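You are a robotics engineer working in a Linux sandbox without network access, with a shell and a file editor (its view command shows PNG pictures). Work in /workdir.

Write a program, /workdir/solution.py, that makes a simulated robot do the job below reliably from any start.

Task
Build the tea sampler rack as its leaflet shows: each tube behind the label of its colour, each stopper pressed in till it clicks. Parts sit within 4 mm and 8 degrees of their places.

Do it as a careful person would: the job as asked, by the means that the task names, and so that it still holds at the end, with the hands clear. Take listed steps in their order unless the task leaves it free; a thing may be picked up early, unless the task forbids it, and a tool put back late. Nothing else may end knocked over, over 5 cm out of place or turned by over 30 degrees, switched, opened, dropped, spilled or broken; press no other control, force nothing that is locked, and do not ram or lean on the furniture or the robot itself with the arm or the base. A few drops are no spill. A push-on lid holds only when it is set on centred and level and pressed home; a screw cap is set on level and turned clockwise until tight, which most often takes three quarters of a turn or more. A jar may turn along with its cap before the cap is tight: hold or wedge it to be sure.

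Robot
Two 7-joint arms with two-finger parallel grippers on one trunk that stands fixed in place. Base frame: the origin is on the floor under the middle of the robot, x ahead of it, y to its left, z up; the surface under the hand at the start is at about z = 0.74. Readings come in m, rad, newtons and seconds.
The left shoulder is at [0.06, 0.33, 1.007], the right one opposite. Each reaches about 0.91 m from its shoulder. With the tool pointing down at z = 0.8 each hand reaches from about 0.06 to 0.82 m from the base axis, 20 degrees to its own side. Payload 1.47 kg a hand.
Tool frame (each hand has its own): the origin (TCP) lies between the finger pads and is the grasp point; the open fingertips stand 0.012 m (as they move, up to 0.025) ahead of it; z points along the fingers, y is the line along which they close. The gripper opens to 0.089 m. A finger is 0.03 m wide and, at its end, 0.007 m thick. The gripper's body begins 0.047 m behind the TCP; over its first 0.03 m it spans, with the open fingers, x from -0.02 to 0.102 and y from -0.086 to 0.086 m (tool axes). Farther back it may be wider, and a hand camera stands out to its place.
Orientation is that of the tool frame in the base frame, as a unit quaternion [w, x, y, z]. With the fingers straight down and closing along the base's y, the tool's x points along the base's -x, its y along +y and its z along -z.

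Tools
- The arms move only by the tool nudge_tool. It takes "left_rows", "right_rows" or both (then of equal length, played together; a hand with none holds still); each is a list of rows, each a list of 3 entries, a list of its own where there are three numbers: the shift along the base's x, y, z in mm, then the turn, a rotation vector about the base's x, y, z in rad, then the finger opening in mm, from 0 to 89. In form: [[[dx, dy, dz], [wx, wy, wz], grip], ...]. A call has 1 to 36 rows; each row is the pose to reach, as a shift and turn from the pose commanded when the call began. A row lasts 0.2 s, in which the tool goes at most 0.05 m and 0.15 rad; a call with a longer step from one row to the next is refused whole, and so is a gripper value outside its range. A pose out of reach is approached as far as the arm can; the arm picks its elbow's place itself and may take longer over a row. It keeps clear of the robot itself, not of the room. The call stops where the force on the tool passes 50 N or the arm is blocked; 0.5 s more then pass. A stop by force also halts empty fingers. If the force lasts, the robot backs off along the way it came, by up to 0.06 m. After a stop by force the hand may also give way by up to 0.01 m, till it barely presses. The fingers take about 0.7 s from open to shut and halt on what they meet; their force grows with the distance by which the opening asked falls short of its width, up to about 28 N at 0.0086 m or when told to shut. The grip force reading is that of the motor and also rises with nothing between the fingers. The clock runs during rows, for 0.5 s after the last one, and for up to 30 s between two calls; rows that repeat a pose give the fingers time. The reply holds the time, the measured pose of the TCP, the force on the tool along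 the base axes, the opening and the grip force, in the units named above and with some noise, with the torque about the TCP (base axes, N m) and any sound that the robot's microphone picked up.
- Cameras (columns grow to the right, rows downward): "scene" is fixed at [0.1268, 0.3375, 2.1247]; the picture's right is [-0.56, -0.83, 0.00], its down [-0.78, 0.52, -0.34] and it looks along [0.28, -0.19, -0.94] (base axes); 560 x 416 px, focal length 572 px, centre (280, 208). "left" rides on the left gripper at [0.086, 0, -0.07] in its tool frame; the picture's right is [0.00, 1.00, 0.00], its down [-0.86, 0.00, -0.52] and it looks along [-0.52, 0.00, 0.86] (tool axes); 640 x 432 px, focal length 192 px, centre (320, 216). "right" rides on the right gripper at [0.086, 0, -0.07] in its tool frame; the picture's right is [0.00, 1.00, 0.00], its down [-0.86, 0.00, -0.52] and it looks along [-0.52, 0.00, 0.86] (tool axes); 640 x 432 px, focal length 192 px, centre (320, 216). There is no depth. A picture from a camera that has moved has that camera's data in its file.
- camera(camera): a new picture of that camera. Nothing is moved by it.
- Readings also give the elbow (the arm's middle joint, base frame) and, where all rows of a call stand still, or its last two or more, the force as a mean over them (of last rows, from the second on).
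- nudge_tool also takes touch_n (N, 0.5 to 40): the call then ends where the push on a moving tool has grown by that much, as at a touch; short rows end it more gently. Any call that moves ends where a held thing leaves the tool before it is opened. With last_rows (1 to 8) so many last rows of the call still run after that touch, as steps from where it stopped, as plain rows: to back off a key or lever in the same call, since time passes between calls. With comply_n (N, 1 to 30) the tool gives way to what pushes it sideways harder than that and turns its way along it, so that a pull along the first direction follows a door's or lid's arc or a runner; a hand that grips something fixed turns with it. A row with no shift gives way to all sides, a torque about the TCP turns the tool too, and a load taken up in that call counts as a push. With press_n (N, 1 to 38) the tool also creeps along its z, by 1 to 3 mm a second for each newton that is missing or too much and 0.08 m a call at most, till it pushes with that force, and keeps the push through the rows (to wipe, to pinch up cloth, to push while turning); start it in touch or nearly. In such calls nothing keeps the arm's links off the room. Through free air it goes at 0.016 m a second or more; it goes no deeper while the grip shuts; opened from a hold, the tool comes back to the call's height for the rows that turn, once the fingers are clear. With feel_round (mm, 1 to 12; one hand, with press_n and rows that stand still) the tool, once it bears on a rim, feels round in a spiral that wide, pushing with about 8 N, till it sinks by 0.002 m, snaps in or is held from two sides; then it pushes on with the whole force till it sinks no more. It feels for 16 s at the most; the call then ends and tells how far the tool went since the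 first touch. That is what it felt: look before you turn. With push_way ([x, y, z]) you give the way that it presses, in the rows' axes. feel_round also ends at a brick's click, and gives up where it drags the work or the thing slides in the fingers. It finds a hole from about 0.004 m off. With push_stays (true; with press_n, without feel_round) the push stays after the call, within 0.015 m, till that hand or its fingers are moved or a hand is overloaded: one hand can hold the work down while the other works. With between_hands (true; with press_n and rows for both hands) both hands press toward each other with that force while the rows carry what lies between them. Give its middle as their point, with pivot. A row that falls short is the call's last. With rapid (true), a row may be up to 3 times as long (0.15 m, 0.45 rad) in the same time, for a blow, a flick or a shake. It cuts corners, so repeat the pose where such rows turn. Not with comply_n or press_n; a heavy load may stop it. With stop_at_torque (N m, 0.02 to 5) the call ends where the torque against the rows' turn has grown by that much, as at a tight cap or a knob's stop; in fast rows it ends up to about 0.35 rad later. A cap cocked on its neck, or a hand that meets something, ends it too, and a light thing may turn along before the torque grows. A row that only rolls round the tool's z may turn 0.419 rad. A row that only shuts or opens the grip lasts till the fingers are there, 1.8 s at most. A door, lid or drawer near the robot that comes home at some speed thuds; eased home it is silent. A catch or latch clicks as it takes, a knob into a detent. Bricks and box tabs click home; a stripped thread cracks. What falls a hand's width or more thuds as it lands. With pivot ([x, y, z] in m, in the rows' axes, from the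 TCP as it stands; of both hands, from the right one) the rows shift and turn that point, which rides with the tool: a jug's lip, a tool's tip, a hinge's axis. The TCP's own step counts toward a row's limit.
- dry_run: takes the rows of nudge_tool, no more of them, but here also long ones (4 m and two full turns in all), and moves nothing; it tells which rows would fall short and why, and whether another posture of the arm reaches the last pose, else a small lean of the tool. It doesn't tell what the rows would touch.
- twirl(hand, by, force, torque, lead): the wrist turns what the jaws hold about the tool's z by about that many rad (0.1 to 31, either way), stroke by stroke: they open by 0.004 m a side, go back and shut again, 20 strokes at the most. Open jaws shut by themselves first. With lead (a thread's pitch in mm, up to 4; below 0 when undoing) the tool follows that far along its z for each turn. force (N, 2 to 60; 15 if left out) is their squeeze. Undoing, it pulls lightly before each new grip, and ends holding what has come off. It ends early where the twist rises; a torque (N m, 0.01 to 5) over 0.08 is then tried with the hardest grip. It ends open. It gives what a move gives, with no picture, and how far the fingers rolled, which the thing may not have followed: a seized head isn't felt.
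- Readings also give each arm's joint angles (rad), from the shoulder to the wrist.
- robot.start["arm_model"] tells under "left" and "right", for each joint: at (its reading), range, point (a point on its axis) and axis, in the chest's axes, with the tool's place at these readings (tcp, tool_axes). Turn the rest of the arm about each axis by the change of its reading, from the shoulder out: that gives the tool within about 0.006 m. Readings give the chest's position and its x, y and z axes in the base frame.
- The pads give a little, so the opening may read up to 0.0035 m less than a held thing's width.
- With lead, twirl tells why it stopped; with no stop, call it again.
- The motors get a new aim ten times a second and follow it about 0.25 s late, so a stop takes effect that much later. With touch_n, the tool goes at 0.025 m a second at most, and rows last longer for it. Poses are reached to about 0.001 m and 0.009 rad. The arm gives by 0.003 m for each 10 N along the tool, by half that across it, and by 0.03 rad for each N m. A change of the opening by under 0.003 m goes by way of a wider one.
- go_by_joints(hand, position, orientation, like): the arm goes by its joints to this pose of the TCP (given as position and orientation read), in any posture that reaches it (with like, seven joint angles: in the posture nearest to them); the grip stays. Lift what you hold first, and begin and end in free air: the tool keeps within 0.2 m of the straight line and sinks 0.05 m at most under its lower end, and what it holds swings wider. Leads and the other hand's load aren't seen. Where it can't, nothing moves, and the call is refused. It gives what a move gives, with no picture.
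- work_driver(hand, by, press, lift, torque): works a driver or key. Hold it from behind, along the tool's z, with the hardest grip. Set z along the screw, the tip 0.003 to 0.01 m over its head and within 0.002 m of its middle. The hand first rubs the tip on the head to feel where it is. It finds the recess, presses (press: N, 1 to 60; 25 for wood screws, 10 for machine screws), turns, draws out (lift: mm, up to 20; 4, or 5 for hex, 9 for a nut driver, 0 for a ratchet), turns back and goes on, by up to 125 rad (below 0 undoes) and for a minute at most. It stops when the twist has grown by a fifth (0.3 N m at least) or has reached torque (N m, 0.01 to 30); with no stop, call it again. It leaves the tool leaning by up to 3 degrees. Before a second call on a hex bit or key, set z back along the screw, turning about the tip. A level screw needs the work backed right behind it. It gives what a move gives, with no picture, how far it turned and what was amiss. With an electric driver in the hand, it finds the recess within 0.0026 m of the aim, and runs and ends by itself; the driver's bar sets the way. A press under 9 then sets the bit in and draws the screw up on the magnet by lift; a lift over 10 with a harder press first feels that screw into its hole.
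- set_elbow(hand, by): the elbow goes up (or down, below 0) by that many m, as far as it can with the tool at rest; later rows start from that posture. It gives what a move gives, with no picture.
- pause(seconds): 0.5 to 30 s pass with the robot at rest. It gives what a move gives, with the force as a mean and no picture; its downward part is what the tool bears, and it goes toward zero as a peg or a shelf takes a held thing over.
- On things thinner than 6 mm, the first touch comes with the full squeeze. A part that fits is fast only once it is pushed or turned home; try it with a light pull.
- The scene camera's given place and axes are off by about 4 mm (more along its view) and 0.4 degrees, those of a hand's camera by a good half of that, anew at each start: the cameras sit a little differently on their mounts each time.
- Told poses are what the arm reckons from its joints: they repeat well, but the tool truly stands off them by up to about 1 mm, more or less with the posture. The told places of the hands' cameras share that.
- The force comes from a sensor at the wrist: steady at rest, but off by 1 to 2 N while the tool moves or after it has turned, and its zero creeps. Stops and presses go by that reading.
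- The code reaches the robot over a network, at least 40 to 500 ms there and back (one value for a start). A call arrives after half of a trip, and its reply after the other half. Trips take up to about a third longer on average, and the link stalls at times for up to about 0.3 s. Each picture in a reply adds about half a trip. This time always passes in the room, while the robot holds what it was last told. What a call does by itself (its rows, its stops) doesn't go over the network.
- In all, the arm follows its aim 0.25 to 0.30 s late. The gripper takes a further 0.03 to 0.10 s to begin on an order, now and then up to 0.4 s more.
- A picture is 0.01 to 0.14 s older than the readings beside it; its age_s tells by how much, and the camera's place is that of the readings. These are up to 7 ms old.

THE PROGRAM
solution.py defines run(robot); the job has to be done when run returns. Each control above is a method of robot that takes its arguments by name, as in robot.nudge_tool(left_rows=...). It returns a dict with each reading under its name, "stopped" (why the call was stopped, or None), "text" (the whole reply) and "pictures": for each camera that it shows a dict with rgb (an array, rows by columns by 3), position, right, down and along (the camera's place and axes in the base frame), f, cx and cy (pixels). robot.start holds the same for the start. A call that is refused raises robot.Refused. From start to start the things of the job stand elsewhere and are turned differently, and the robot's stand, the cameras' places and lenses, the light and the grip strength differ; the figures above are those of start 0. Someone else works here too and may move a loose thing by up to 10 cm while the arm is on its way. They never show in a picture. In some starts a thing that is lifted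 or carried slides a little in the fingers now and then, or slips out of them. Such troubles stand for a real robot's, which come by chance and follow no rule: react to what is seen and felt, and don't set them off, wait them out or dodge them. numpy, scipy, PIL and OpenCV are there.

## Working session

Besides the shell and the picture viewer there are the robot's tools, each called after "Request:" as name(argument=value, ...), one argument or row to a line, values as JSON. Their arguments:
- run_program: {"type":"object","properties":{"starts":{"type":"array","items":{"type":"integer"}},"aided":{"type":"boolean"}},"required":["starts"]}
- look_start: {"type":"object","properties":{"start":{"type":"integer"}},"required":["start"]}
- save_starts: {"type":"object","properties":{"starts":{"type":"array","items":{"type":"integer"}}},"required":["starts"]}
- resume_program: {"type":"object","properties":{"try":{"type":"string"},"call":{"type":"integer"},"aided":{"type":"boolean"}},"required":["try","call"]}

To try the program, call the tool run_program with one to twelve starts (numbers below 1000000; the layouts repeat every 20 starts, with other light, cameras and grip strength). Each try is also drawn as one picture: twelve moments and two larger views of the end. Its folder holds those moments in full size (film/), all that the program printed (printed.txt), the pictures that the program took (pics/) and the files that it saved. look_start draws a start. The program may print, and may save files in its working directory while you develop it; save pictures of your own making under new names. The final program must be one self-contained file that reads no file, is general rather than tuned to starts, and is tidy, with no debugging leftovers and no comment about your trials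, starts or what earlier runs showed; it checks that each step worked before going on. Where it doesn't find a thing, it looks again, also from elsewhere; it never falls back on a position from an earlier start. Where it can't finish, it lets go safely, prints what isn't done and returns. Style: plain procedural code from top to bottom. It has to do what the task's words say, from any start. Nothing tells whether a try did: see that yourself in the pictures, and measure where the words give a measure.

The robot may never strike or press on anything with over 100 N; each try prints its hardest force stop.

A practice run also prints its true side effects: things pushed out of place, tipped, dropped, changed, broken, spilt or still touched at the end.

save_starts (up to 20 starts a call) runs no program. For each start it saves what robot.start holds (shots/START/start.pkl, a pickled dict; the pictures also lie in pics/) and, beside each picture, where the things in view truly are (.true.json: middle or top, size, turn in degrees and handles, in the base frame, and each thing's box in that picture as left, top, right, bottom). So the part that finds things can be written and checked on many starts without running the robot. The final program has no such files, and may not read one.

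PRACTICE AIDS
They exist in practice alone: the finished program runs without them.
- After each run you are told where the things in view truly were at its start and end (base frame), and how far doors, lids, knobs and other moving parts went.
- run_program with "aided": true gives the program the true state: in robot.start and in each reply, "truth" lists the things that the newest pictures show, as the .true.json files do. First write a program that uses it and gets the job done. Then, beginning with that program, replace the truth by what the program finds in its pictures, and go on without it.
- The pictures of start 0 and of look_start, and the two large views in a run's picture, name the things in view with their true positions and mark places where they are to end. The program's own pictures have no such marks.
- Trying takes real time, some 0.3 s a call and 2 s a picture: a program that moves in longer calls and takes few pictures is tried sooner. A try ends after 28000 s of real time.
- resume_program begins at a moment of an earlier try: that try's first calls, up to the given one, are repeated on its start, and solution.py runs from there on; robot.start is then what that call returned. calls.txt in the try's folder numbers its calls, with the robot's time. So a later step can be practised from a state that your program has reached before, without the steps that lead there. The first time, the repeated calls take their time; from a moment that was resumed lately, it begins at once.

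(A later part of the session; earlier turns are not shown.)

```bash
cd /workdir/dev && sed -n 1,340p p4_task.py
```

```text
# ---------------------------------------------------------------- looking the table over

def overview(robot):
    """Views of the whole table from both hands; each time from other places."""
    places = OVERVIEWS[state["overviews"] % len(OVERVIEWS)]
    state["overviews"] += 1
    views = []
    for hand in sorted(SIDE, key=lambda h: SIDE[h] * state["aim"][h]["point"][1]):
        park(robot, OTHER[hand])
        for x, y, yaw in places:
            go_over(robot, hand, np.array([x, SIDE[hand] * y, 1.06]), SIDE[hand] * yaw)
            views.append(look(robot, hand))
    return views


def look_from(robot, hand, point, turn):
    """A view from this point, or from as near to it as the hand gets, with the wrist turned by this much."""
    point = within_reach(hand, point, 0.04)
    yaw = bearing(hand, point) + SIDE[hand] * turn
    while crowding(placed(hand_points(0.089), (point, yaw, 0.0)), all_but(None)) > 0.5 and point[2] < 1.05:
        point = within_reach(hand, point + 0.02 * UP, 0.04)
    go_over(robot, hand, point, yaw)
    return look(robot, hand)


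def look_at_rack(robot, hand):
    park(robot, OTHER[hand])
    return [look_from(robot, hand, at_height(on_part(state["foot"], along, 0), z), turn)
            for turn, z, along in ((0.7, 0.92, 0.04), (1.6, 1.0, 0.0), (2.7, 0.92, -0.04))]


def nearer_hand(point):
    return max(SIDE, key=lambda hand: min(spare_reach(hand, point), 0.35))


def best_fit(views, guesses):
    fits = [fit(views, guess) for guess in guesses]
    fits = [part for part in fits if part["agree"] > 0.4]
    return max(fits, key=lambda part: part["agree"] + 2 * part["score"], default=None)


def fit_rack(views, other_feet=()):
    """Takes the rack's place from its uppermost flat part; False if that is not where it was, nor over one of these feet."""
    fits = []
    for foot in [state["foot"], *other_feet]:
        guide = [part for part in rack_parts(foot) if part["kind"] in HOLES][-1]
        top = guide["origin"][2] + SIZE[guide["kind"]][2]
        fits.append(fit([without(view, rack_parts(foot), top) for view in views], guide))
    found = max(fits, key=lambda part: part["agree"] * part["sought"])
    note("rack", guide["kind"], np.round(1000 * (found["origin"] - state["foot"]["origin"])[:2], 1), "%.2f deg" % np.degrees(wrap(yaw_of(found) - yaw_of(state["foot"]))), "agree %.2f of %d" % (found["agree"], found["sought"]), len(fits))  #D
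    if found["agree"] > 0.5:
        state["foot"] = make_part("foot", at_height(found["origin"], TABLE), yaw_of(found))
    return found["agree"] > 0.5


def find_rack(views):
    if RAIL_STEP not in state["built"]:
        found = best_fit(views, scan_for_slab(views, "foot"))
        if found is None and state["foot"] is None:
            raise Trouble("the rack's foot is not to be seen")
        if state["foot"] is None or (found and found["agree"] > 0.55):
            state["foot"] = found
    elif not fit_rack(views):
        yaw = yaw_of(state["foot"])
        feet = [make_part("foot", at_height(guess["origin"], TABLE), yaw + wrap(yaw_of(guess) - yaw, np.pi))
                for guess in scan_for_slab(views, "rail", TABLE + SEAT["rail"])]
        fit_rack(views, [foot for foot in feet if np.linalg.norm(foot["origin"] - state["foot"]["origin"]) < 0.12])


def among_slabs(views):
    return [{**view, "slabs": [part for part in all_but(None) if part["kind"] in HOLES]} for view in views]


def sits_in_place(views, kind, slot):
    seat = seat_of(kind, slot)
    if kind == "rail":
        found = fit(views, seat, np.eye(6))
        note("seated rail", np.round(1000 * (corners(found) - corners(seat))[[0, -1]], 1).tolist(), "agree %.2f" % found["agree"])  #D
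        return found["agree"] > 0.5 and abs(corners(found) - corners(seat))[:, 2].max() < 0.006
    if kind == "tube":
        vote = band_votes(views, seat, [part for part in rack_parts() if part["kind"] == kind], [seat["colour"]])[0]
        note("seated tube", seat["colour"], "vote %.2f" % vote)  #D
        return vote > 0.2
    found = refine(among_slabs(views), seat, (0.003, 0.003, 0.009))
    note("seated", kind, np.round(1000 * (found["origin"] - seat["origin"]), 1), "score %.2f" % found["score"])  #D
    return found["score"] > 0.2 and found["origin"][2] - seat["origin"][2] < 0.005


def check_rack(robot):
    """Strikes off what close views do not show in its place, and returns them; what carries a later part is sound if that is."""
    views = look_at_rack(robot, nearer_hand(state["foot"]["origin"]))
    if not fit_rack(views) and any(kind == "tube" for kind, _ in state["built"]):
        raise Trouble("the rack is not where it was")
    for kind, slot in state["built"][::-1]:
        covers = {"post": [RAIL_STEP], "rail": [("tube", at) for at in SOCKETS], "tube": [("stopper", slot)], "stopper": []}[kind]
        if not set(covers) & set(state["built"]) and not sits_in_place(views, kind, slot):
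            print(f"A {kind} is not seen in its place.")
            state["built"].remove((kind, slot))
            state["surveyed"] = False
    return views


def missing_parts():
    missing = [seat_of(*step) for step in steps_left()]
    for part in state["loose"]:
        match = next((other for other in missing if alike(part, other)), None)
        missing = [other for other in missing if other is not match]
    return missing


def find_stray(views, like, area, least):
    """The likeliest pose in which a part like this one rests on the table or on other parts, or None."""
    others = all_but(like)
    confusing = {"post": ("post", "rail", "block"), "rail": ("tube", "block")}.get(like["kind"], (like["kind"],))
    views = among_slabs([without(view, [part for part in others if part["kind"] in confusing], margin=0.005) for view in views])
    best = None
    for found in scan_for_strays(views, like, area, others):
        points, middle = corners(found), middle_of(found)
        resting = -0.012 < min([points[:, 2].min() - TABLE] + [abs(distance_to(other, points)).min() for other in others]) < 0.008
        spine = on_part(found, 0, 0, np.linspace(*ROUND[like["kind"]][0][:2], 9)) if like["kind"] in ROUND else middle
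        apart = over_ground(middle, others) > 0 and all(distance_to(other, spine).min() > -0.004 for other in others if other["kind"] in ROUND)
        score = found["score"] - 0.25 * sum(np.linalg.norm(middle - spot) < 0.02 for spot in state["bare spots"])
        if score > 0.3: note("stray?", like["kind"], like.get("colour"), np.round(middle, 3), "tilt %.0f" % np.degrees(np.arccos(found["axes"][2, 2])), "score %.2f" % score, resting, apart)  #D
        if score > least and resting and apart and distance_to_leaflet(middle) > -0.07:
            best, least = {**found, "colour": like.get("colour"), "stray": True}, score
    return best


def survey(robot):
    """Finds the rack and all loose parts; those that do not stand as they stood count as strays."""
    views = overview(robot)
    find_rack(views)
    state["labels"] = state["labels"] or read_labels(views, state["foot"])
    close_views = check_rack(robot) if state["built"] else []
    known = [part for part in state["loose"] if "stray" not in part]
    first_time = not state["table spots"]
    open_views = [without(view, rack_parts()) for view in views]
    state["loose"] = find_block(open_views)
    for kind in ("rail", "stopper", "post"):
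        wanted = sum(step[0] == kind for step in steps_left())
        if wanted:
            open_views = [without(view, all_but(None)) for view in views]
            if kind == "rail":
                found = list(filter(None, [best_fit(open_views, scan_for_slab(open_views, kind))]))
            else:
                found = [fit(open_views, part) for part in scan_for_upright(open_views, kind) if part["score"] > 0.4]
            state["loose"] += [part for part in found if first_time or any(
                alike(part, other) and np.linalg.norm(part["origin"] - other["origin"]) < 0.008 for other in known)][:wanted]
    if first_time:
        state["back"] = max(corners(part)[:, 0].max() for part in all_but(None)) + 0.01
        state["table spots"] = [at_height(part["origin"], TABLE) for part in all_but(None)]
        state["first views"] = [without(view, [part for part in state["loose"] if part["kind"] != "block"]) for view in views]
    for like in missing_parts():
        state["loose"] += filter(None, [find_stray(views + close_views, like, WORK_AREA, 0.2)])
    note("survey", state["labels"], [(p["kind"][:4], p.get("colour", ""), np.round(p["origin"][:2], 3).tolist(), round(float(p.get("score", 0)), 2), "S" * ("stray" in p)) for p in state["loose"]])  #D


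def calibrate_on_foot(robot, hand):
    views = look_at_rack(robot, hand)
    foot = fit(views, state["foot"])
    if foot["agree"] < 0.15:
        raise Trouble("the rack's foot is not where it was")
    state["foot"] = calibrate(hand, views, foot)
    state["calibrated"].add(hand)
    for view in state["first views"]:
        place_camera(view, state["correction"][view["hand"]])
    note("calibrated", hand, np.round(1000 * state["correction"][hand], 1), "agree %.2f" % fit(views, state["foot"])["agree"])  #D


# ---------------------------------------------------------------- picking up

def jaw_gap(kind):
    return SIZE[kind][1] + 0.02


def hover_height(kind):
    """How far the hand rises from a grasp till its fingertips are well over the part."""
    return SIZE[kind][2] - GRASP[kind] + (0.085 if kind == "rail" else 0.05)


def resting_lean(kind, up):
    """The lean at which to let go of a part whose axis lies so in the tool frame, and a cost for how well it then stands.

    A part that cannot be turned upright in one go is laid on its side."""
    standing = np.arctan2(up[0], -up[2])
    lean = np.clip(standing, LEAST_LEAN, MOST_LEAN[kind])
    if abs(lean - standing) <= RIGHTS_ITSELF[kind]:
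        return lean, 0.5 * abs(lean - standing) / RIGHTS_ITSELF[kind]
    lying = standing - np.sign(standing) * np.pi / 2
    lean = np.clip(lying, LEAST_LEAN, MOST_LEAN[kind])
    return lean, 3 + 4 * abs(lean - lying)


def grasp_poses(part):
    """Pairs of pose and cost: from straight above, or for a stray at any lean and as deep as the ground lets the fingers go."""
    kind, axis = part["kind"], part["axes"][:, 2]
    if "stray" not in part:
        yaws = yaws_along(yaw_of(part), np.pi if kind == "rail" or "hole" in part else np.pi / 12)
        return [((on_part(part, 0, 0, GRASP[kind]), yaw, 0.0), 0.0) for yaw in yaws]
    slabs = [other for other in all_but(part) if other["kind"] in HOLES]
    on_end = kind != "rail" and abs(axis[2]) > 0.98
    overlaps = np.arange(0.011, -0.002 if on_end else 0.0035, -0.0007)
    choices = []
    for yaw, lean in product(yaws_along(yaw_of(part), np.pi / 6 if on_end else np.pi), np.arange(LEAST_LEAN, 1.0, 0.075)):
        axes = tool_axes(yaw, lean)
        hull = hand_points(SIZE[kind][1], lean) @ axes.T
        resting, cost = resting_lean(kind, axis @ axes)
        for along, aside in product((0, -1, 1), repeat=2):
            offset = [along * (0.04 if kind == "rail" else 0.009), aside * 0.006, -fingertip(SIZE[kind][1])]
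            points = on_part(part, 0, 0, GRASP[kind] - 0.014) + axes @ offset + overlaps[:, None] * axes[:, 2]
            body = points[:, None] + hull
            room = np.min([body[..., 2] - TABLE] + [distance_to(slab, body) for slab in slabs], axis=(0, 2))
            for index in np.flatnonzero(room > 0.0012)[:1]:
                extra = abs(lean) + 0.5 * abs(resting) + 0.07 * index + 0.5 * abs(along) + 0.6 * abs(aside)
                choices.append(((points[index], yaw, lean), cost + extra))
    return choices


def plan_grasp(hand, part):
    return best_pose(hand, grasp_poses(part), jaw_gap(part["kind"]), all_but(part), hover_height(part["kind"]))


def refit_tube(view, tube):
    """Places the tubes by the block that they stand in, and makes sure of this one's colour."""
    block = next(part for part in state["loose"] if part["kind"] == "block")
    tubes = [part for part in state["loose"] if "hole" in part]
    found = fit([without(view, tubes, TABLE + SIZE["block"][2])], block)
    note("block", np.round(1000 * (found["origin"] - block["origin"])[:2], 1), "agree %.2f of %d" % (found["agree"], found["sought"]))  #D
    if found["agree"] < 0.7:
        found = next(iter(find_block([without(view, rack_parts())])), found)
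        if found["agree"] < 0.7:
            return False
    block.update(found)
    for other in tubes:
        other.update(tube_in(block, other["hole"]))
    votes = band_votes([view], tube, tubes, COLOURS)
    note("votes", tube["colour"], np.round(votes, 2))  #D
    return votes[list(COLOURS).index(tube["colour"])] > max(0.1, 0.7 * votes.max())


def refit(view, part):
    """Corrects a loose part's place from a close view, searching round about if it was moved; False if it is not seen."""
    kind = part["kind"]
    if "hole" in part:
        return refit_tube(view, part)
    if "stray" in part:
        score = fit([view], part)["agree"] if kind == "rail" else score_of(among_slabs([view]), part)
        note("stray score %.2f" % score)  #D
        return score > 0.12
    view = without(view, [other for other in all_but(part) if other["kind"] in (kind, "foot", "block", "tube")])
    if kind == "tube":
        found = refine([view], part, (0.007, 0.007, 0))
        note("free tube", np.round(1000 * (found["origin"] - part["origin"])[:2], 1), "score %.2f" % found["score"])  #D
        part.update(found)
        return part["score"] > 0.15
    for search in (False, True):
        if not search:
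            guesses = [part]
        elif kind == "rail":
            guesses = scan_for_slab([view], kind)
        else:
            guesses = scan_for_upright([view], kind, (part["origin"] - 0.13, part["origin"] + 0.13))
        for guess in guesses:
            found = fit([view], guess)
            note(kind, "search" if search else "", np.round(1000 * (found["origin"] - part["origin"])[:2], 1), "agree %.2f of %d" % (found["agree"], found["sought"]), "" if kind == "rail" else "score %.2f" % score_of([view], found))  #D
            if found["agree"] + (0.3 if kind == "rail" else score_of([view], found)) > (1.45 if search and kind != "rail" else 0.9):
                part.update(found)
                return True
    return False


def pick_up(robot, hand, part):
    """Shuts the fingers on a loose part after a look from above and another from between them, and lifts it."""
    kind = part["kind"]
    rise = hover_height(kind) * UP
    park(robot, OTHER[hand])
    state["aim"][hand]["grip"] = jaw_gap(kind)
    for _ in range(4):
        (point, yaw, lean), cost = plan_grasp(hand, part)
        if cost > 10:
            raise Trouble(f"the {hand} hand cannot get at the {kind}")
        go_over(robot, hand, point + rise, yaw, lean)
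        if not refit(look(robot, hand), part):
            raise Trouble(f"the {kind} is not where it was")
        pose = min((pose for pose, _ in grasp_poses(part)),
                   key=lambda pose: np.linalg.norm(pose[0] - point) + abs(pose[1] - yaw) + abs(pose[2] - lean))
        if np.linalg.norm(pose[0] - point) < 0.008 and abs(pose[1] - yaw) < 0.1:
            break
    else:
        raise Trouble(f"the {kind} is seen in a new place each time")
    note("pick", kind, hand, "turn %.2f lean %.2f cost %.2f" % (wrist_turn(hand, point, yaw), lean, cost), state["reply"][hand + "_joint angles"])  #D
    lift_elbow(robot, hand)
    aimed_at = part["origin"]
    check_move(hand, travel(robot, hand, [(pose[0] + 0.7 * rise, *pose[1:]), pose], 0.005, touch_n=5))
    if not refit(look(robot, hand), part) or np.linalg.norm(part["origin"] - aimed_at) > 0.006:
        raise Trouble(f"the {kind} is not between the fingers")
    set_grip(robot, hand, 0.0)
    note("opening", opening(hand))  #D
    state["loose"] = [other for other in state["loose"] if other is not part]
    if "hole" in part:
        state["taken"][part["colour"]] = part["hole"]
    if abs(opening(hand) - SIZE[kind][1]) > 0.004:
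        raise Trouble(f"the fingers did not close on the {kind}")
    point, axes = tool_pose(hand)
    up = part["axes"][:, 2] @ axes
    state["held"] = {**make_part(kind, (part["origin"] - point) @ axes * [1, 0, 1], 0.0, np.arctan2(up[0], up[2])),
                     "hand": hand, "colour": part.get("colour")}
    check_move(hand, travel(robot, hand, [aimed_pose(hand, 0.04)], 0.015))


# ---------------------------------------------------------------- setting down and fitting in

def holding_pose(origin, yaw):
    """The hand's pose that has the held part ready to be let go, with its origin here."""
    lean, _ = resting_lean(state["held"]["kind"], state["held"]["axes"][:, 2])
    return origin - tool_axes(yaw, lean) @ state["held"]["origin"], yaw, lean


def place_yaws(seat):
    """Along the rack; for a post any that keeps the camera on the side where it sees the foot."""
    if seat["kind"] != "post":
        return yaws_along(yaw_of(seat), np.pi)
    outward = unit(seat["origin"] - state["foot"]["origin"])
    return [yaw for yaw in yaws_along(yaw_of(seat), np.pi / 12) if heading(yaw) @ outward > 0.1]


def plan_place(hand, seat):
    kind = seat["kind"]
    choices = [((on_part(seat, 0, 0, GRASP[kind]), yaw, 0.0), 0.0) for yaw in place_yaws(seat)]
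    return best_pose(hand, choices, SIZE[kind][1] + 0.014, all_but(None), DEPTH[kind] + 0.04)


def listen(hand, reply):
    state["clicked"] |= "snap" in str(reply.get("heard"))
    if opening(hand) < SIZE[state["held"]["kind"]][1] - 0.012:
        check_move(hand, reply)
```

```bash
cd /workdir/dev && sed -n 341,670p p4_task.py
```

```text
def lower(robot, origin, yaw, force):
    """Lowers the held part toward this place till it meets something; tells how far above it stopped."""
    hand = state["held"]["hand"]
    point, yaw, lean = holding_pose(origin, yaw)
    sag = placed(state["held"]["origin"], aimed_pose(hand)) - held_parts(hand)[0]["origin"]
    reply = travel(robot, hand, [(point + sag * [0.5, 0.5, 0], yaw, lean)], 0.0025, touch_n=force)
    listen(hand, reply)
    note("lower", np.round(1000 * (held_parts(hand)[0]["origin"] - origin), 1), "sag", np.round(1000 * sag[:2], 1), reply[hand + "_force"], bool(reply["stopped"]), reply.get("heard"))  #D
    return held_parts(hand)[0]["origin"][2] - origin[2]


def let_go(robot):
    hand, kind = state["held"]["hand"], state["held"]["kind"]
    state["held"] = None
    set_grip(robot, hand, SIZE[kind][1] + 0.014)
    state["clicked"] |= "snap" in str(state["reply"].get("heard"))
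    travel(robot, hand, [aimed_pose(hand, hover_height(kind))], 0.02)
    if np.linalg.norm(tool_pose(hand)[0] - aimed_pose(hand)[0]) > 0.002:  # pressing shifts the commanded pose
        state["aim"][hand]["point"] = tool_pose(hand)[0]


def push_home(robot, seat, yaw):
    """Pushes the held part into its seat: gently, then firmly, then feeling round for the hole. Tells how far short it ends."""
    hand, kind = state["held"]["hand"], state["held"]["kind"]
    beyond = 0.004 if kind == "stopper" else 0.002  # the arm gives
    for force in (5, 10):
        short = lower(robot, seat["origin"] - beyond * UP, yaw, force) - beyond
        if state["clicked"] or (short < 0.003 and kind != "stopper"):
            return short
    if short > 0.004:
        listen(hand, send(robot, hand, [aimed_pose(hand)] * 3, press_n=10, feel_round=3, push_way=[0, 0, -1]))
        note("feel", str(state["reply"]["stopped"])[30:80], state["reply"].get("heard"), [v for k, v in state["reply"].items() if "first touch" in k])  #D
    return held_parts(hand)[0]["origin"][2] - seat["origin"][2]


def press_stopper(robot, hand, seat):
    """Presses with the shut fingertips on a stopper in its tube's mouth, till it clicks or proves to be all the way in."""
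    (_, yaw, _), _ = plan_place(hand, seat)
    top = on_part(seat, 0, 0, SIZE["stopper"][2] + fingertip(0.0))
    park(robot, OTHER[hand])
    go_over(robot, hand, top + 0.03 * UP, yaw)
    set_grip(robot, hand, 0.0)
    reply = travel(robot, hand, [(top - 0.006 * UP, yaw, 0.0)], 0.002, touch_n=20)
    home = "snap" in str(reply.get("heard")) or (tool_pose(hand)[0][2] < top[2] + 0.001 and reply[hand + "_force"][2] > 3)
    note("press", np.round(1000 * (tool_pose(hand)[0] - top), 1), reply[hand + "_force"], reply.get("heard"), reply["stopped"])  #D
    travel(robot, hand, [(top + 0.03 * UP, yaw, 0.0)], 0.01)
    set_grip(robot, hand, jaw_gap("stopper"))
    if not home:
        raise Trouble("the stopper does not click in")


def fit_in(robot, slot):
    """Carries the held part over its seat, aims it by a look at the rack from there, pushes it home and checks how it sits."""
    hand, kind = state["held"]["hand"], state["held"]["kind"]
    (_, yaw, _), cost = plan_place(hand, seat_of(kind, slot))
    for _ in range(4):
        aimed = seat_of(kind, slot)
        origin = aimed["origin"] + (DEPTH[kind] + 0.015) * UP
        if kind == "rail":  # it would hide the foot
            aside = 0.07 * aimed["axes"][:, 1]
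            origin = at_height(origin - np.sign(aside[0]) * aside, CRUISE)
        point, yaw, lean = holding_pose(origin, yaw)
        go_over(robot, hand, within_reach(hand, point, 0.004), yaw, lean)
        view = look(robot, hand)
        truth_note(hand)  #D
        if not fit_rack([without(view, held_parts(hand))]):
            raise Trouble("the rack is not where it was")
        seat = seat_of(kind, slot)
        yaw += wrap(yaw_of(seat) - yaw_of(aimed))
        if np.linalg.norm(seat["origin"] - aimed["origin"]) < 0.005:
            break
    if kind == "rail":
        go_over(robot, hand, *holding_pose(seat["origin"] + (DEPTH[kind] + 0.015) * UP, yaw))
    note("place", kind, hand, "turn %.2f cost %.2f" % (wrist_turn(hand, seat["origin"], yaw), cost), state["reply"][hand + "_joint angles"])  #D
    lower(robot, seat["origin"] + (DEPTH[kind] + 0.004) * UP, yaw, 4)
    state["clicked"] = False
    if push_home(robot, seat, yaw) > (DEPTH[kind] - 0.002 if kind == "stopper" else 0.004):  # a stopper pulled back would lift its tube
        raise Trouble(f"the {kind} does not go in")
    let_go(robot)
    if kind == "stopper" and not state["clicked"]:
        press_stopper(robot, hand, seat)
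    view = look(robot, hand)
    truth_note(hand, seat)  #D
    seen = sits_in_place([view], kind, slot)
    state["built"].append((kind, slot))
    if not seen:
        raise Trouble(f"the {kind} needs a closer look")


def plan_set_down(takers):
    """A free place amid those where parts have stood, which one of these hands reaches, and the yaw to set the held part there."""
    held = state["held"]
    hand, kind = held["hand"], held["kind"]
    stood = np.array(state["table spots"])
    spots = np.concatenate([(stood[:, None] + share * (stood - stood[:, None])).reshape(-1, 3) for share in (0.25, 0.5)])
    spots = 0.02 * np.unique(np.round(spots / 0.02), axis=0) * [1, 1, 0] + TABLE * UP
    body = placed(corners(held), holding_pose(np.zeros(3), 0.0))
    lift = -body[:, 2].min() * UP
    choices = []
    for yaw in np.arange(12) * np.pi / 6:
        points = spots[:, None] + placed(corners(held), holding_pose(lift, yaw))
        room = np.min([distance_to(other, points) for other in all_but(None)] + [distance_to_leaflet(points)], axis=(0, 2))
        for spot, gap in zip(spots, room):
            spare = max(spare_reach(taker, spot + 0.2 * UP) for taker in takers)
            cost = 40 * max(0, 0.07 - gap) + 100 * max(0, 0.03 - spare) + 2 * np.linalg.norm(spot - tool_pose(hand)[0])
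            point, _, lean = holding_pose(spot + lift, yaw)
            choices += [((point, y, lean), cost + 0.1 * abs(y - aimed_pose(hand)[1])) for y in yaw + 2 * np.pi * np.arange(-2, 2) if gap > 0.01]
    pose, cost = best_pose(hand, choices, jaw_gap(kind), all_but(None), hover_height(kind))
    note("set down", kind, np.round(pose[0], 3), "turn %.2f lean %.2f cost %.2f" % (wrist_turn(hand, pose[0], pose[1]), pose[2], cost))  #D
    return placed(held["origin"], pose), pose[1]


def set_down(robot, takers):
    """Puts the held part on the table, upright if it can be turned so, and returns it as a loose part."""
    hand = state["held"]["hand"]
    origin, yaw = plan_set_down(takers)
    point, yaw, lean = holding_pose(origin + 0.025 * UP, yaw)
    if abs(lean - aimed_pose(hand)[2]) > 0.4:
        over = (point, yaw, min(lean, aimed_pose(hand)[2], key=abs))
        go_over(robot, hand, at_height(point, clear_heights(hand, [over])[0]), *over[1:])
    go_over(robot, hand, point, yaw, lean)
    if lower(robot, origin - 0.008 * UP, yaw, 3) > 0.025 or "blocked" in str(state["reply"]["stopped"]):
        check_move(hand, state["reply"])
    part = {key: held_parts(hand)[0][key] for key in ("kind", "origin", "axes", "colour")}
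    state["loose"].append(part)
    let_go(robot)
    unbend_wrist(robot, hand)
    if abs(aimed_pose(hand)[2]) > 0.4:
        upright = (aimed_pose(hand)[0], yaw, 0.0)
        go_over(robot, hand, at_height(upright[0], clear_heights(hand, [upright])[0]), yaw)
    return part


def stand_on_table(part):
    part.update(make_part(part["kind"], at_height(part["origin"], TABLE), yaw_of(part)))
    part.pop("stray", None)


# ---------------------------------------------------------------- the job

def settle(part):
    """Rids a pose of errors that the part could not rest with: it bears on the ground, and is tilted only by what it leans on."""
    kind, others = part["kind"], all_but(part)
    if kind in ROUND:
        tilt = np.arccos(np.clip(part["axes"][2, 2], -1, 1))
        on_side = STOPPER_ON_SIDE if kind == "stopper" and tilt < 1.4 else np.pi / 2
        resting = 0.0 if tilt < 0.75 else on_side if tilt < 2.3 else np.pi
        if abs(resting - tilt) < 0.09 or min(distance_to(other, corners(part)).min() for other in others) > 0.006:
            height = np.mean(ROUND[kind][0][:2])
            part.update(make_part(kind, on_part(part, 0, 0, height), yaw_of(part), resting))
            part["origin"] = on_part(part, 0, 0, -height)
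    tilted = kind in ROUND and abs(part["axes"][2, 2]) < 0.99
    gap = over_ground(underside(kind, part["origin"], part["axes"][:, 2]) if tilted else corners(part), others).min()
    if gap < 0.006:
        part["origin"] = part["origin"] - gap * UP


def inspect(robot, part):
    """Finds how a stray lies from three close views, and returns those."""
    point = at_height(middle_of(part), CRUISE + 0.025)
    hand = nearer_hand(point)
    park(robot, OTHER[hand])
    state["aim"][hand]["grip"] = 0.06
    turns = sorted((0.5, 1.7, 2.9), reverse=bool(wrist_turn(hand, point, aimed_pose(hand)[1]) > 1.7))
    views = [look_from(robot, hand, point, turn) for turn in turns]
    truth_note(hand, None, True)  #D
    found = find_stray(views, part, (point - 0.08, point + 0.08), 0.5)
    if found is None:
        state["bare spots"].append(middle_of(part))
        raise Trouble(f"there is no {part['kind']} where one seemed to be")
    part.update(found)
    settle(part)
    return views


def brush_clear(robot, part):
    """Rolls a stray that is hemmed in toward free room, under the tips of the shut fingers."""
    others, body = all_but(part), corners(part)

    def hemmed_in(shift):
        gaps = [distance_to(other, body + shift).min() for other in others] + [distance_to_leaflet(body + shift).min()]
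        inward = np.linalg.norm(middle_of(part) + shift - np.mean(state["table spots"], axis=0))
        return np.exp(-np.array(gaps) / 0.02).sum() + 2 * inward

    way = min((heading(angle) for angle in np.arange(24) * np.pi / 12), key=lambda way: hemmed_in(0.005 * way) + hemmed_in(0.02 * way))
    low, high, radius, _ = ROUND.get(part["kind"], [(0.0, 0.01, 0.005, None)])[0]
    choices = []
    for yaw, lean, share in product(yaws_along(0.0, np.pi / 12), (0.0, -0.4, 0.4), (0.5, 0.15, 0.85)):
        axes = tool_axes(yaw, lean)
        point = on_part(part, 0, 0, low + share * (high - low)) - (radius + fingertip(0.0)) * axes[:, 2]
        choices.append(((point, yaw, lean), 4 * abs(lean) + abs(share - 0.5) + 2 * abs(way @ axes[:, 1])))
    plans = {hand: best_pose(hand, choices, 0.0, others, 0.04) for hand in SIDE}
    hand = min(SIDE, key=lambda h: plans[h][1])
    (point, yaw, lean), cost = plans[hand]
    note("brush", hand, np.round(way, 2), np.round(point, 3), "yaw %.2f lean %.2f cost %.2f" % (yaw, lean, cost))  #D
    if cost > 10:
        raise Trouble(f"no hand gets at the {part['kind']}")
    park(robot, OTHER[hand])
    state["aim"][hand]["grip"] = 0.0
    go_over(robot, hand, point + 0.025 * UP, yaw, lean)
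    if travel(robot, hand, [(point - 0.005 * UP, yaw, lean)], 0.0025, touch_n=3)["stopped"]:
        point = aimed_pose(hand, -0.001)[0]
        stroke = min(0.014 / max(abs(way @ tool_axes(yaw)[:, 1]), 0.1), 0.03) * way
        travel(robot, hand, [(point, yaw, lean)], 0.002)
        follow(robot, hand, [(point + share * stroke + max(share - 1, 0) * 0.015 * UP, yaw, lean) for share in (0.2, 0.45, 0.7, 1, 1.3, 1.6)])
    travel(robot, hand, [aimed_pose(hand, 0.04)], 0.015)
    part["origin"] = part["origin"] + 0.02 * way


def retrieve(robot, part):
    """Takes a part that is not as it should be one step toward standing on the table or sitting in the rack."""
    views = inspect(robot, part)
    kind, upright = part["kind"], part["axes"][2, 2]
    for slot in [slot for step_kind, slot in steps_left() if step_kind == kind]:
        seat = seat_of(kind, slot)
        miss = middle_of(part) - middle_of(seat)
        if not alike(part, seat) or np.hypot(*miss[:2]) > 0.007 or abs(miss[2]) > 0.016:
            continue
        if kind == "stopper" and upright > 0.8:
            press_stopper(robot, min(SIDE, key=lambda hand: plan_place(hand, seat)[1]), seat)
        elif kind == "stopper" or (kind == "rail" and steps_left()[0] != RAIL_STEP) or not sits_in_place(views, kind, slot):
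            continue
        state["loose"] = [other for other in state["loose"] if other is not part]
        return state["built"].append((kind, slot))
    if upright > (0.999 if kind == "rail" else 0.97) and middle_of(part)[2] < TABLE + SIZE[kind][2] / 2 + 0.004:
        part["origin"] = middle_of(part)
        return stand_on_table(part)
    costs = {hand: plan_grasp(hand, part)[1] for hand in SIDE}
    if min(costs.values()) > 10:
        return brush_clear(robot, part)
    pick_up(robot, min(SIDE, key=costs.get), part)
    set_down(robot, SIDE)["stray"] = True


def build_in(robot, kind, slot):
    """Fetches a part with a hand that reaches its seat, passing it across the table if need be, and fits it in."""
    seat = seat_of(kind, slot)
    parts = [part for part in state["loose"] if alike(part, seat)]
    if not parts:
        raise Trouble(f"no loose {kind} is to be seen")
    placing = {hand: plan_place(hand, seat)[1] + 0.3 * (hand != state["last hand"]) for hand in SIDE}
    choices = [(plan_grasp(hand, part)[1] + min(placing[hand], 5 + placing[OTHER[hand]]), hand, part) for hand in SIDE for part in parts]
    _, hand, part = min(choices, key=lambda choice: choice[0])
    pick_up(robot, hand, part)
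    if placing[hand] > 5 + placing[OTHER[hand]]:
        hand = OTHER[hand]
        part = set_down(robot, [hand])
        stand_on_table(part)
        pick_up(robot, hand, part)
    state["last hand"] = hand
    fit_in(robot, slot)


def back_off(robot):
    """After a mishap: frees empty fingers, and rises straight up."""
    for hand in SIDE:
        if not held_parts(hand) and opening(hand) < 0.035:
            set_grip(robot, hand, opening(hand) + 0.014)
        point, yaw, lean = aimed_pose(hand)
        height = clear_heights(hand, [aimed_pose(hand)])[0]
        if height > point[2]:
            travel(robot, hand, [(at_height(point, height), yaw, lean)], 0.015)
        unbend_wrist(robot, hand)


def next_move(robot):
    """Does the one thing that is due now."""
    strays = [part for part in state["loose"] if "stray" in part]
    if state["held"]:
        set_down(robot, SIDE)["stray"] = True
    elif not state["surveyed"]:
        survey(robot)
        for hand in sorted(set(SIDE) - state["calibrated"]):
            calibrate_on_foot(robot, hand)
        state["surveyed"] = True
    elif strays:
        retrieve(robot, strays[0])
    elif steps_left():
        note("==", *steps_left()[0], "t=%.0f" % state["reply"]["t"])  #D
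        build_in(robot, *steps_left()[0])
    else:
        check_rack(robot)
        state["done"] = not steps_left()


def attempt(robot, move):
    """Makes a move, after backing off from a mishap in the one before; tells whether all went well."""
    try:
        if state["mishap"]:
            state.update(mishap=False, surveyed=False)
            back_off(robot)
        move(robot)
    except (Trouble, robot.Refused) as trouble:
        print(f"Trouble: {trouble}.")
        state["mishap"] = True
        state["awkward"] += [(hand, *aimed_pose(hand)[:2]) for hand in SIDE]
    return not state["mishap"]


def clear_hands(robot):
    if state["held"]:
        set_down(robot, SIDE)
    for hand in SIDE:
        point, yaw, _ = aimed_pose(hand)
        go_over(robot, hand, within_reach(hand, at_height(point, 1.06)), yaw)


def run(robot):
    state.update({"reply": robot.start, "aim": {hand: {"grip": robot.start[hand + "_opening"]} for hand in SIDE},
                  "correction": {hand: np.zeros(6) for hand in SIDE}, "calibrated": set(), "white": {}, "overviews": 0,
                  "surveyed": False, "mishap": False, "foot": None, "labels": None, "back": 0.55, "table spots": [],
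                  "bare spots": [], "first views": [], "built": [], "loose": [], "taken": {}, "held": None,
                  "awkward": [], "last hand": None, "clicked": False, "done": False})
    for hand in SIDE:
        aim_at_reading(hand)
    most_built, moves_in_vain = 0, 0
    while not state["done"] and moves_in_vain < 24:
        if dev_stop(): break  #D
        attempt(robot, next_move)
        if _dev.pop("dropped", 0): moves_in_vain = 0  #D
        moves_in_vain = 0 if len(state["built"]) > most_built else moves_in_vain + 1
        most_built = max(most_built, len(state["built"]))
    for _ in range(5):
        if attempt(robot, clear_hands):
            break
    print("The rack is built." if state["done"] else "Not done: " + ", ".join([kind for kind, _ in steps_left()] + ["last check."]))
```

```bash
cd /workdir/dev && cat nn.sh && ls ../runs | tail -12 && cut -c1-220 ../runs/017_start120/notes.txt | head -150
```

```text
#!/bin/sh
# short notes of a run
grep -v 'stray?\|^\S* calibrated\|^\S* rack \|^\S* seated\|^\S* opening\|TRUTH seat\|^\S* lower\|force on the tool changed by as much as was asked;$\|^\S* votes\|^\S* block' /workdir/runs/$1/notes.txt | grep -v '^\S*    t=.*heard=None stopped=stopped in row [0-9]* ([a-z]* hand): the force' | sed -e "s/\['red', 'cream', 'green', 'yellow', 'blue'\]//" -e "s/('[a-z]*', '[a-z]*', \[[^]]*\], [0-9.]*, '')[, ]*//g" -e 's/ \[[-0-9., ]*\]$//' | cut -c1-${2:-130}
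016_start110
016_start111
016_start112
016_start113
016_start114
017_start115
017_start116
017_start117
017_start118
017_start119
017_start120
017_start124
[10] survey ['red', 'cream', 'green', 'yellow', 'blue'] [('bloc', '', [0.514, 0.293], 0.0, ''), ('tube', 'red', [0.514, 0.227], 0.68, ''), ('tube', 'cream', [0.476, 0.278], 0.83, ''), ('tube', 'green', [0.539, 0.282], 0.
[16] calibrated left [ 0.8  0.4  5.5  1.7  0.9 -0.6] agree 1.00
[23] calibrated right [-0.7  1.1 -7.5  0.3 -2.  -0.6] agree 1.00
[23] == post (-0.1185, 0.0) t=48
[26] post  [-3.  -2.2] agree 0.99 of 95 score 1.00
[26] pick post right turn 1.61 lean 0.00 cost 0.03 [0.717, -0.25, -0.682, 2.557, -0.222, 0.792, -1.365]
[29] post  [0.3 0. ] agree 0.90 of 101 score 1.00
[30] opening 0.016
[31] DEV DROP post None row 17 of 19 [ 0.363 -0.105  0.833]
[32]    t=70.7 heard=None stopped=DEV DROP
[32] PRINT Trouble: the post slipped out of the fingers.
[43] stray? post None [ 0.178 -0.134  0.792] tilt 172 score 0.48 False True
[43] stray? post None [0.176 0.135 0.785] tilt 170 score 0.49 True True
[43] stray? post None [ 0.364 -0.111  0.8  ] tilt 3 score 1.00 True True
[43] stray? post None [0.499 0.329 0.836] tilt 63 score 0.82 True False
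[43] stray? post None [ 0.364 -0.111  0.801] tilt 2 score 1.00 True True
[43] stray? post None [ 0.182 -0.133  0.834] tilt 8 score 0.38 False True
[43] survey ['red', 'cream', 'green', 'yellow', 'blue'] [('bloc', '', [0.511, 0.296], 0.0, ''), ('tube', 'red', [0.512, 0.23], 0.8, ''), ('tube', 'cream', [0.473, 0.281], 0.94, ''), ('tube', 'green', [0.537, 0.285], 0.86
[50] TRUTH [('ck post', [0.363, -0.11, 0.801], 0)]
[50] stray? post None [ 0.363 -0.111  0.803] tilt 1 score 1.00 True True
[50] stray? post None [ 0.363 -0.111  0.803] tilt 1 score 1.00 True True
[50] stray? post None [ 0.362 -0.111  0.801] tilt 0 score 1.00 True True
[50] stray? post None [ 0.363 -0.111  0.803] tilt 1 score 1.00 True True
[50] stray? post None [ 0.363 -0.111  0.804] tilt 1 score 1.00 True True
[50] stray? post None [ 0.353 -0.111  0.843] tilt 150 score 0.42 False True
[50] stray? post None [ 0.355 -0.097  0.855] tilt 30 score 0.38 False True
[53] stray score 0.86
[53] pick post right turn 2.32 lean -0.00 cost 0.07 [0.211, -0.234, 0.408, 2.505, 0.126, 0.853, -0.916]
[55] stray score 0.78
[56] opening 0.016
[57] set down post [ 0.52 -0.3   0.8 ] turn 1.64 lean 0.00 cost 0.93
[60] TRUTH held post [ 0.2 -0.3 -0.2] tilt 0 thought 0
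[61]    t=167.4 heard=None stopped=stopped in row 13 (right hand): the force on the tool changed by as much as was 
[61] lower [ 0.1 -0.4  8.1] sag [-0.2  0.1] [0.1, -0.1, 0.0] True None
[69] TRUTH [('ck post', [0.52, -0.3, 0.779], 0)]
[69] stray? post None [ 0.519 -0.301  0.781] tilt 1 score 1.00 True True
[69] stray? post None [ 0.519 -0.3    0.781] tilt 1 score 1.00 True True
[69] stray? post None [ 0.52  -0.3    0.781] tilt 1 score 1.00 True True
[69] stray? post None [ 0.52  -0.3    0.781] tilt 1 score 1.00 True True
[69] stray? post None [ 0.52  -0.3    0.781] tilt 0 score 1.00 True True
[69] == post (-0.1185, 0.0) t=180
[72] post  [-1.6 -0.4] agree 1.00 of 95 score 1.00
[72] pick post right turn 2.07 lean 0.00 cost 0.05 [0.297, -0.319, 0.209, 2.669, 0.093, 0.792, -1.134]
[74] post  [ 0.2 -0.5] agree 0.92 of 101 score 1.00
[75] opening 0.016
[79] TRUTH held post [ 1.4  0.1 -0.6] tilt 0 thought 0
[79] rack foot [-0.2 -0.4] -0.09 deg agree 1.00 of 79 1
[79] place post right turn 2.14 cost 0.08 [0.353, -0.077, 0.304, 2.539, 0.037, 0.677, -1.03]
[80] lower [0.2 0.1 0.3] sag [-0.1  0.3] [-0.1, 0.0, 0.1] False None
[81]    t=206.1 heard=None stopped=stopped in row 10 (right hand): the force on the tool changed by as much as was 
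[81] lower [ 0.  -0.2  1.6] sag [-0.3 -0. ] [0.1, 0.1, 0.5] True None
[84] TRUTH seat post [-0.3  1.4  0. ] tilt 0 thought 0
[84] seated post [-0.4  0.3  0.2] score 1.00
[84] == post (0.1185, 0.0) t=209
[87] post  [ 0.7 -0.7] agree 1.00 of 95 score 1.00
[87] pick post right turn 1.38 lean 0.00 cost 0.22 [0.113, 0.101, -0.051, 2.225, 0.01, 0.815, -1.772]
[89] post  [ 0.2 -0.5] agree 0.93 of 101 score 1.00
[90] opening 0.0156
[94] TRUTH held post [ 1.8 -0.3  0.3] tilt 0 thought 0
[94] rack foot [-0.3  0.2] 0.02 deg agree 0.99 of 115 1
[94] place post right turn 1.01 cost 0.51 [0.585, 0.595, 0.309, 1.628, -0.204, 0.955, -2.0]
[95] lower [ 0.6 -0.   0.1] sag [0.  0.2] [0.1, -0.1, 0.2] False None
[96] lower [ 0.9 -0.   2. ] sag [-0.6  0.1] [2.2, 0.3, 2.7] False None
[99] TRUTH seat post [-0.5  0.6  0. ] tilt 0 thought 0
[99] seated post [-0.4  0.2  0.9] score 1.00
[99] == rail (0.0, 0.0) t=239
[102] rail  [-0.5 -0.6] agree 1.00 of 250 
[102] pick rail right turn 2.33 lean 0.00 cost 0.52 [0.545, 0.567, 0.009, 1.651, -0.002, 0.923, -0.819]
[104] rail  [ 3.4 -2. ] agree 0.61 of 211 
[105] opening 0.042
[108] TRUTH held rail [85.1 -0.   0.7] tilt 0 thought 0
[108] rack foot [-0.1  0.2] -0.06 deg agree 1.00 of 56 1
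[109] place rail right turn 2.78 cost 0.34 [0.693, 0.188, 0.077, 2.117, -0.019, 0.834, -0.351]
[110] lower [-0.1  0.1 -0.5] sag [-0.4  0.9] [-0.1, 0.0, -0.5] False None
[111] lower [0.4 0.9 1.3] sag [-0.2  0.4] [-0.3, -0.3, 1.6] False None
[114] TRUTH seat rail [ 35.8  74.7 -50. ] tilt 0 thought 0
[114] seated rail [[2.5, 0.2, -3.2], [5.1, -1.5, -4.9]] agree 0.37
[114] PRINT Trouble: the rail needs a closer look.
[124] rack rail [0.1 0.8] 1.83 deg agree 0.25 of 763 1
[124] rack rail [0.1 0.8] 1.83 deg agree 0.25 of 763 3
[130] rack rail [ 1.4 -0.7] -0.02 deg agree 0.32 of 643 1
[130] seated rail [[0.2, 0.5, 4.5], [1.5, -0.5, 7.5]] agree 0.36
[130] PRINT A rail is not seen in its place.
[130] seated post [-1.2  0.2  4.5] score 0.03
[130] PRINT A post is not seen in its place.
[130] seated post [ 0.5  0.7 -0.4] score 1.00
[130] stray? post None [0.776 0.292 0.76 ] tilt 69 score 0.42 True True
[130] stray? post None [ 0.177 -0.208  0.783] tilt 19 score 0.61 True True
[130] stray? post None [0.499 0.193 0.792] tilt 41 score 0.31 False True
[130] stray? post None [0.486 0.295 0.858] tilt 62 score 0.54 True True
[130] stray? post None [0.391 0.006 0.769] tilt 90 score 0.33 True True
[130] stray? rail None [0.447 0.084 0.767] tilt 0 score 0.86 True True
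[130] stray? rail None [0.447 0.084 0.767] tilt 0 score 0.86 True True
[130] stray? rail None [0.447 0.084 0.767] tilt 1 score 0.85 True True
[130] stray? rail None [0.465 0.122 0.767] tilt 3 score 0.75 True True
[130] stray? rail None [0.465 0.122 0.767] tilt 2 score 0.76 True True
[130] stray? rail None [0.466 0.122 0.766] tilt 4 score 0.73 True True
[130] stray? rail None [0.447 0.084 0.767] tilt 0 score 0.86 True True
[130] stray? rail None [0.447 0.084 0.767] tilt 0 score 0.86 True True
[130] stray? rail None [0.447 0.084 0.767] tilt 0 score 0.86 True True
[130] stray? rail None [0.465 0.121 0.767] tilt 1 score 0.77 True True
[130] stray? rail None [0.465 0.121 0.767] tilt 0 score 0.77 True True
[130] stray? rail None [0.465 0.121 0.767] tilt 1 score 0.76 True True
[130] stray? rail None [0.447 0.084 0.767] tilt 0 score 0.86 True True
[130] stray? rail None [0.447 0.084 0.767] tilt 0 score 0.86 True True
[130] stray? rail None [0.447 0.084 0.767] tilt 0 score 0.86 True True
[130] stray? rail None [0.447 0.084 0.767] tilt 0 score 0.87 True True
[130] stray? rail None [0.447 0.084 0.767] tilt 0 score 0.86 True True
[130] survey ['red', 'cream', 'green', 'yellow', 'blue'] [('bloc', '', [0.512, 0.297], 0.0, ''), ('tube', 'red', [0.513, 0.231], 0.82, ''), ('tube', 'cream', [0.474, 0.281], 0.93, ''), ('tube', 'green', [0.537, 0.286], 0
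[138] TRUTH []
[138] stray? post None [ 0.162 -0.162  0.785] tilt 174 score 0.32 True True
[138] stray? post None [ 0.199 -0.235  0.873] tilt 138 score 0.31 False True
[138] PRINT Trouble: there is no post where one seemed to be.
[153] rack foot [1.5 0.1] -0.62 deg agree 0.47 of 368 1
[153] seated post [0.6 0.9 0. ] score 1.00
[153] stray? post None [0.391 0.005 0.77 ] tilt 90 score 0.33 True True
[153] stray? post None [0.485 0.303 0.855] tilt 67 score 0.77 True False
[153] stray? rail None [0.447 0.084 0.767] tilt 0 score 0.89 True True
[153] stray? rail None [0.447 0.084 0.767] tilt 0 score 0.89 True True
[153] stray? rail None [0.447 0.084 0.767] tilt 0 score 0.89 True True
[153] stray? rail None [0.465 0.121 0.766] tilt 1 score 0.81 True True
[153] stray? rail None [0.465 0.121 0.766] tilt 1 score 0.81 True True
[153] stray? rail None [0.465 0.121 0.766] tilt 1 score 0.81 True True
[153] stray? rail None [0.447 0.084 0.767] tilt 0 score 0.89 True True
[153] stray? rail None [0.447 0.084 0.767] tilt 0 score 0.89 True True
[153] stray? rail None [0.447 0.084 0.767] tilt 0 score 0.89 True True
[153] stray? rail None [0.465 0.121 0.766] tilt 1 score 0.80 True True
[153] stray? rail None [0.465 0.121 0.766] tilt 1 score 0.81 True True
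[153] stray? rail None [0.465 0.121 0.766] tilt 1 score 0.80 True True
[153] stray? rail None [0.447 0.084 0.767] tilt 0 score 0.90 True True
[153] stray? rail None [0.447 0.084 0.767] tilt 0 score 0.89 True True
[153] stray? rail None [0.447 0.084 0.767] tilt 0 score 0.89 True True
[153] stray? rail None [0.447 0.084 0.767] tilt 0 score 0.90 True True
[153] stray? rail None [0.447 0.084 0.767] tilt 0 score 0.89 True True
[153] survey ['red', 'cream', 'green', 'yellow', 'blue'] [('bloc', '', [0.512, 0.296], 0.0, ''), ('tube', 'red', [0.512, 0.23], 0.78, ''), ('tube', 'cream', [0.474, 0.281], 0.93, ''), ('tube', 'green', [0.537, 0.285], 0.
[159] TRUTH [('ck foot', [0.411, 0.01, 0.751], 0)]
[159] stray? post None [ 0.305 -0.013  0.851] tilt 157 score 0.34 False True
[159] stray? post None [ 0.301 -0.007  0.833] tilt 158 score 0.34 False True
[159] PRINT Trouble: there is no post where one seemed to be.
[175] rack foot [1.5 0. ] -0.71 deg agree 0.50 of 336 1
[175] seated post [0.5 0.8 0.1] score 1.00
[175] stray? post None [0.176 0.141 0.785] tilt 171 score 0.33 True True
[175] stray? post None [ 0.59  -0.322  0.761] tilt 118 score 0.30 True False
[175] stray? post None [ 0.592 -0.323  0.761] tilt 118 score 0.31 True False
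[175] stray? post None [0.476 0.293 0.861] tilt 114 score 0.75 True True
[175] stray? rail None [0.447 0.084 0.766] tilt 1 score 0.92 True True
[175] stray? rail None [0.447 0.084 0.766] tilt 1 score 0.92 True True
[175] stray? rail None [0.447 0.084 0.766] tilt 1 score 0.92 True True
[175] stray? rail None [0.466 0.121 0.766] tilt 2 score 0.83 True True
[175] stray? rail None [0.466 0.121 0.766] tilt 2 score 0.82 True True
```

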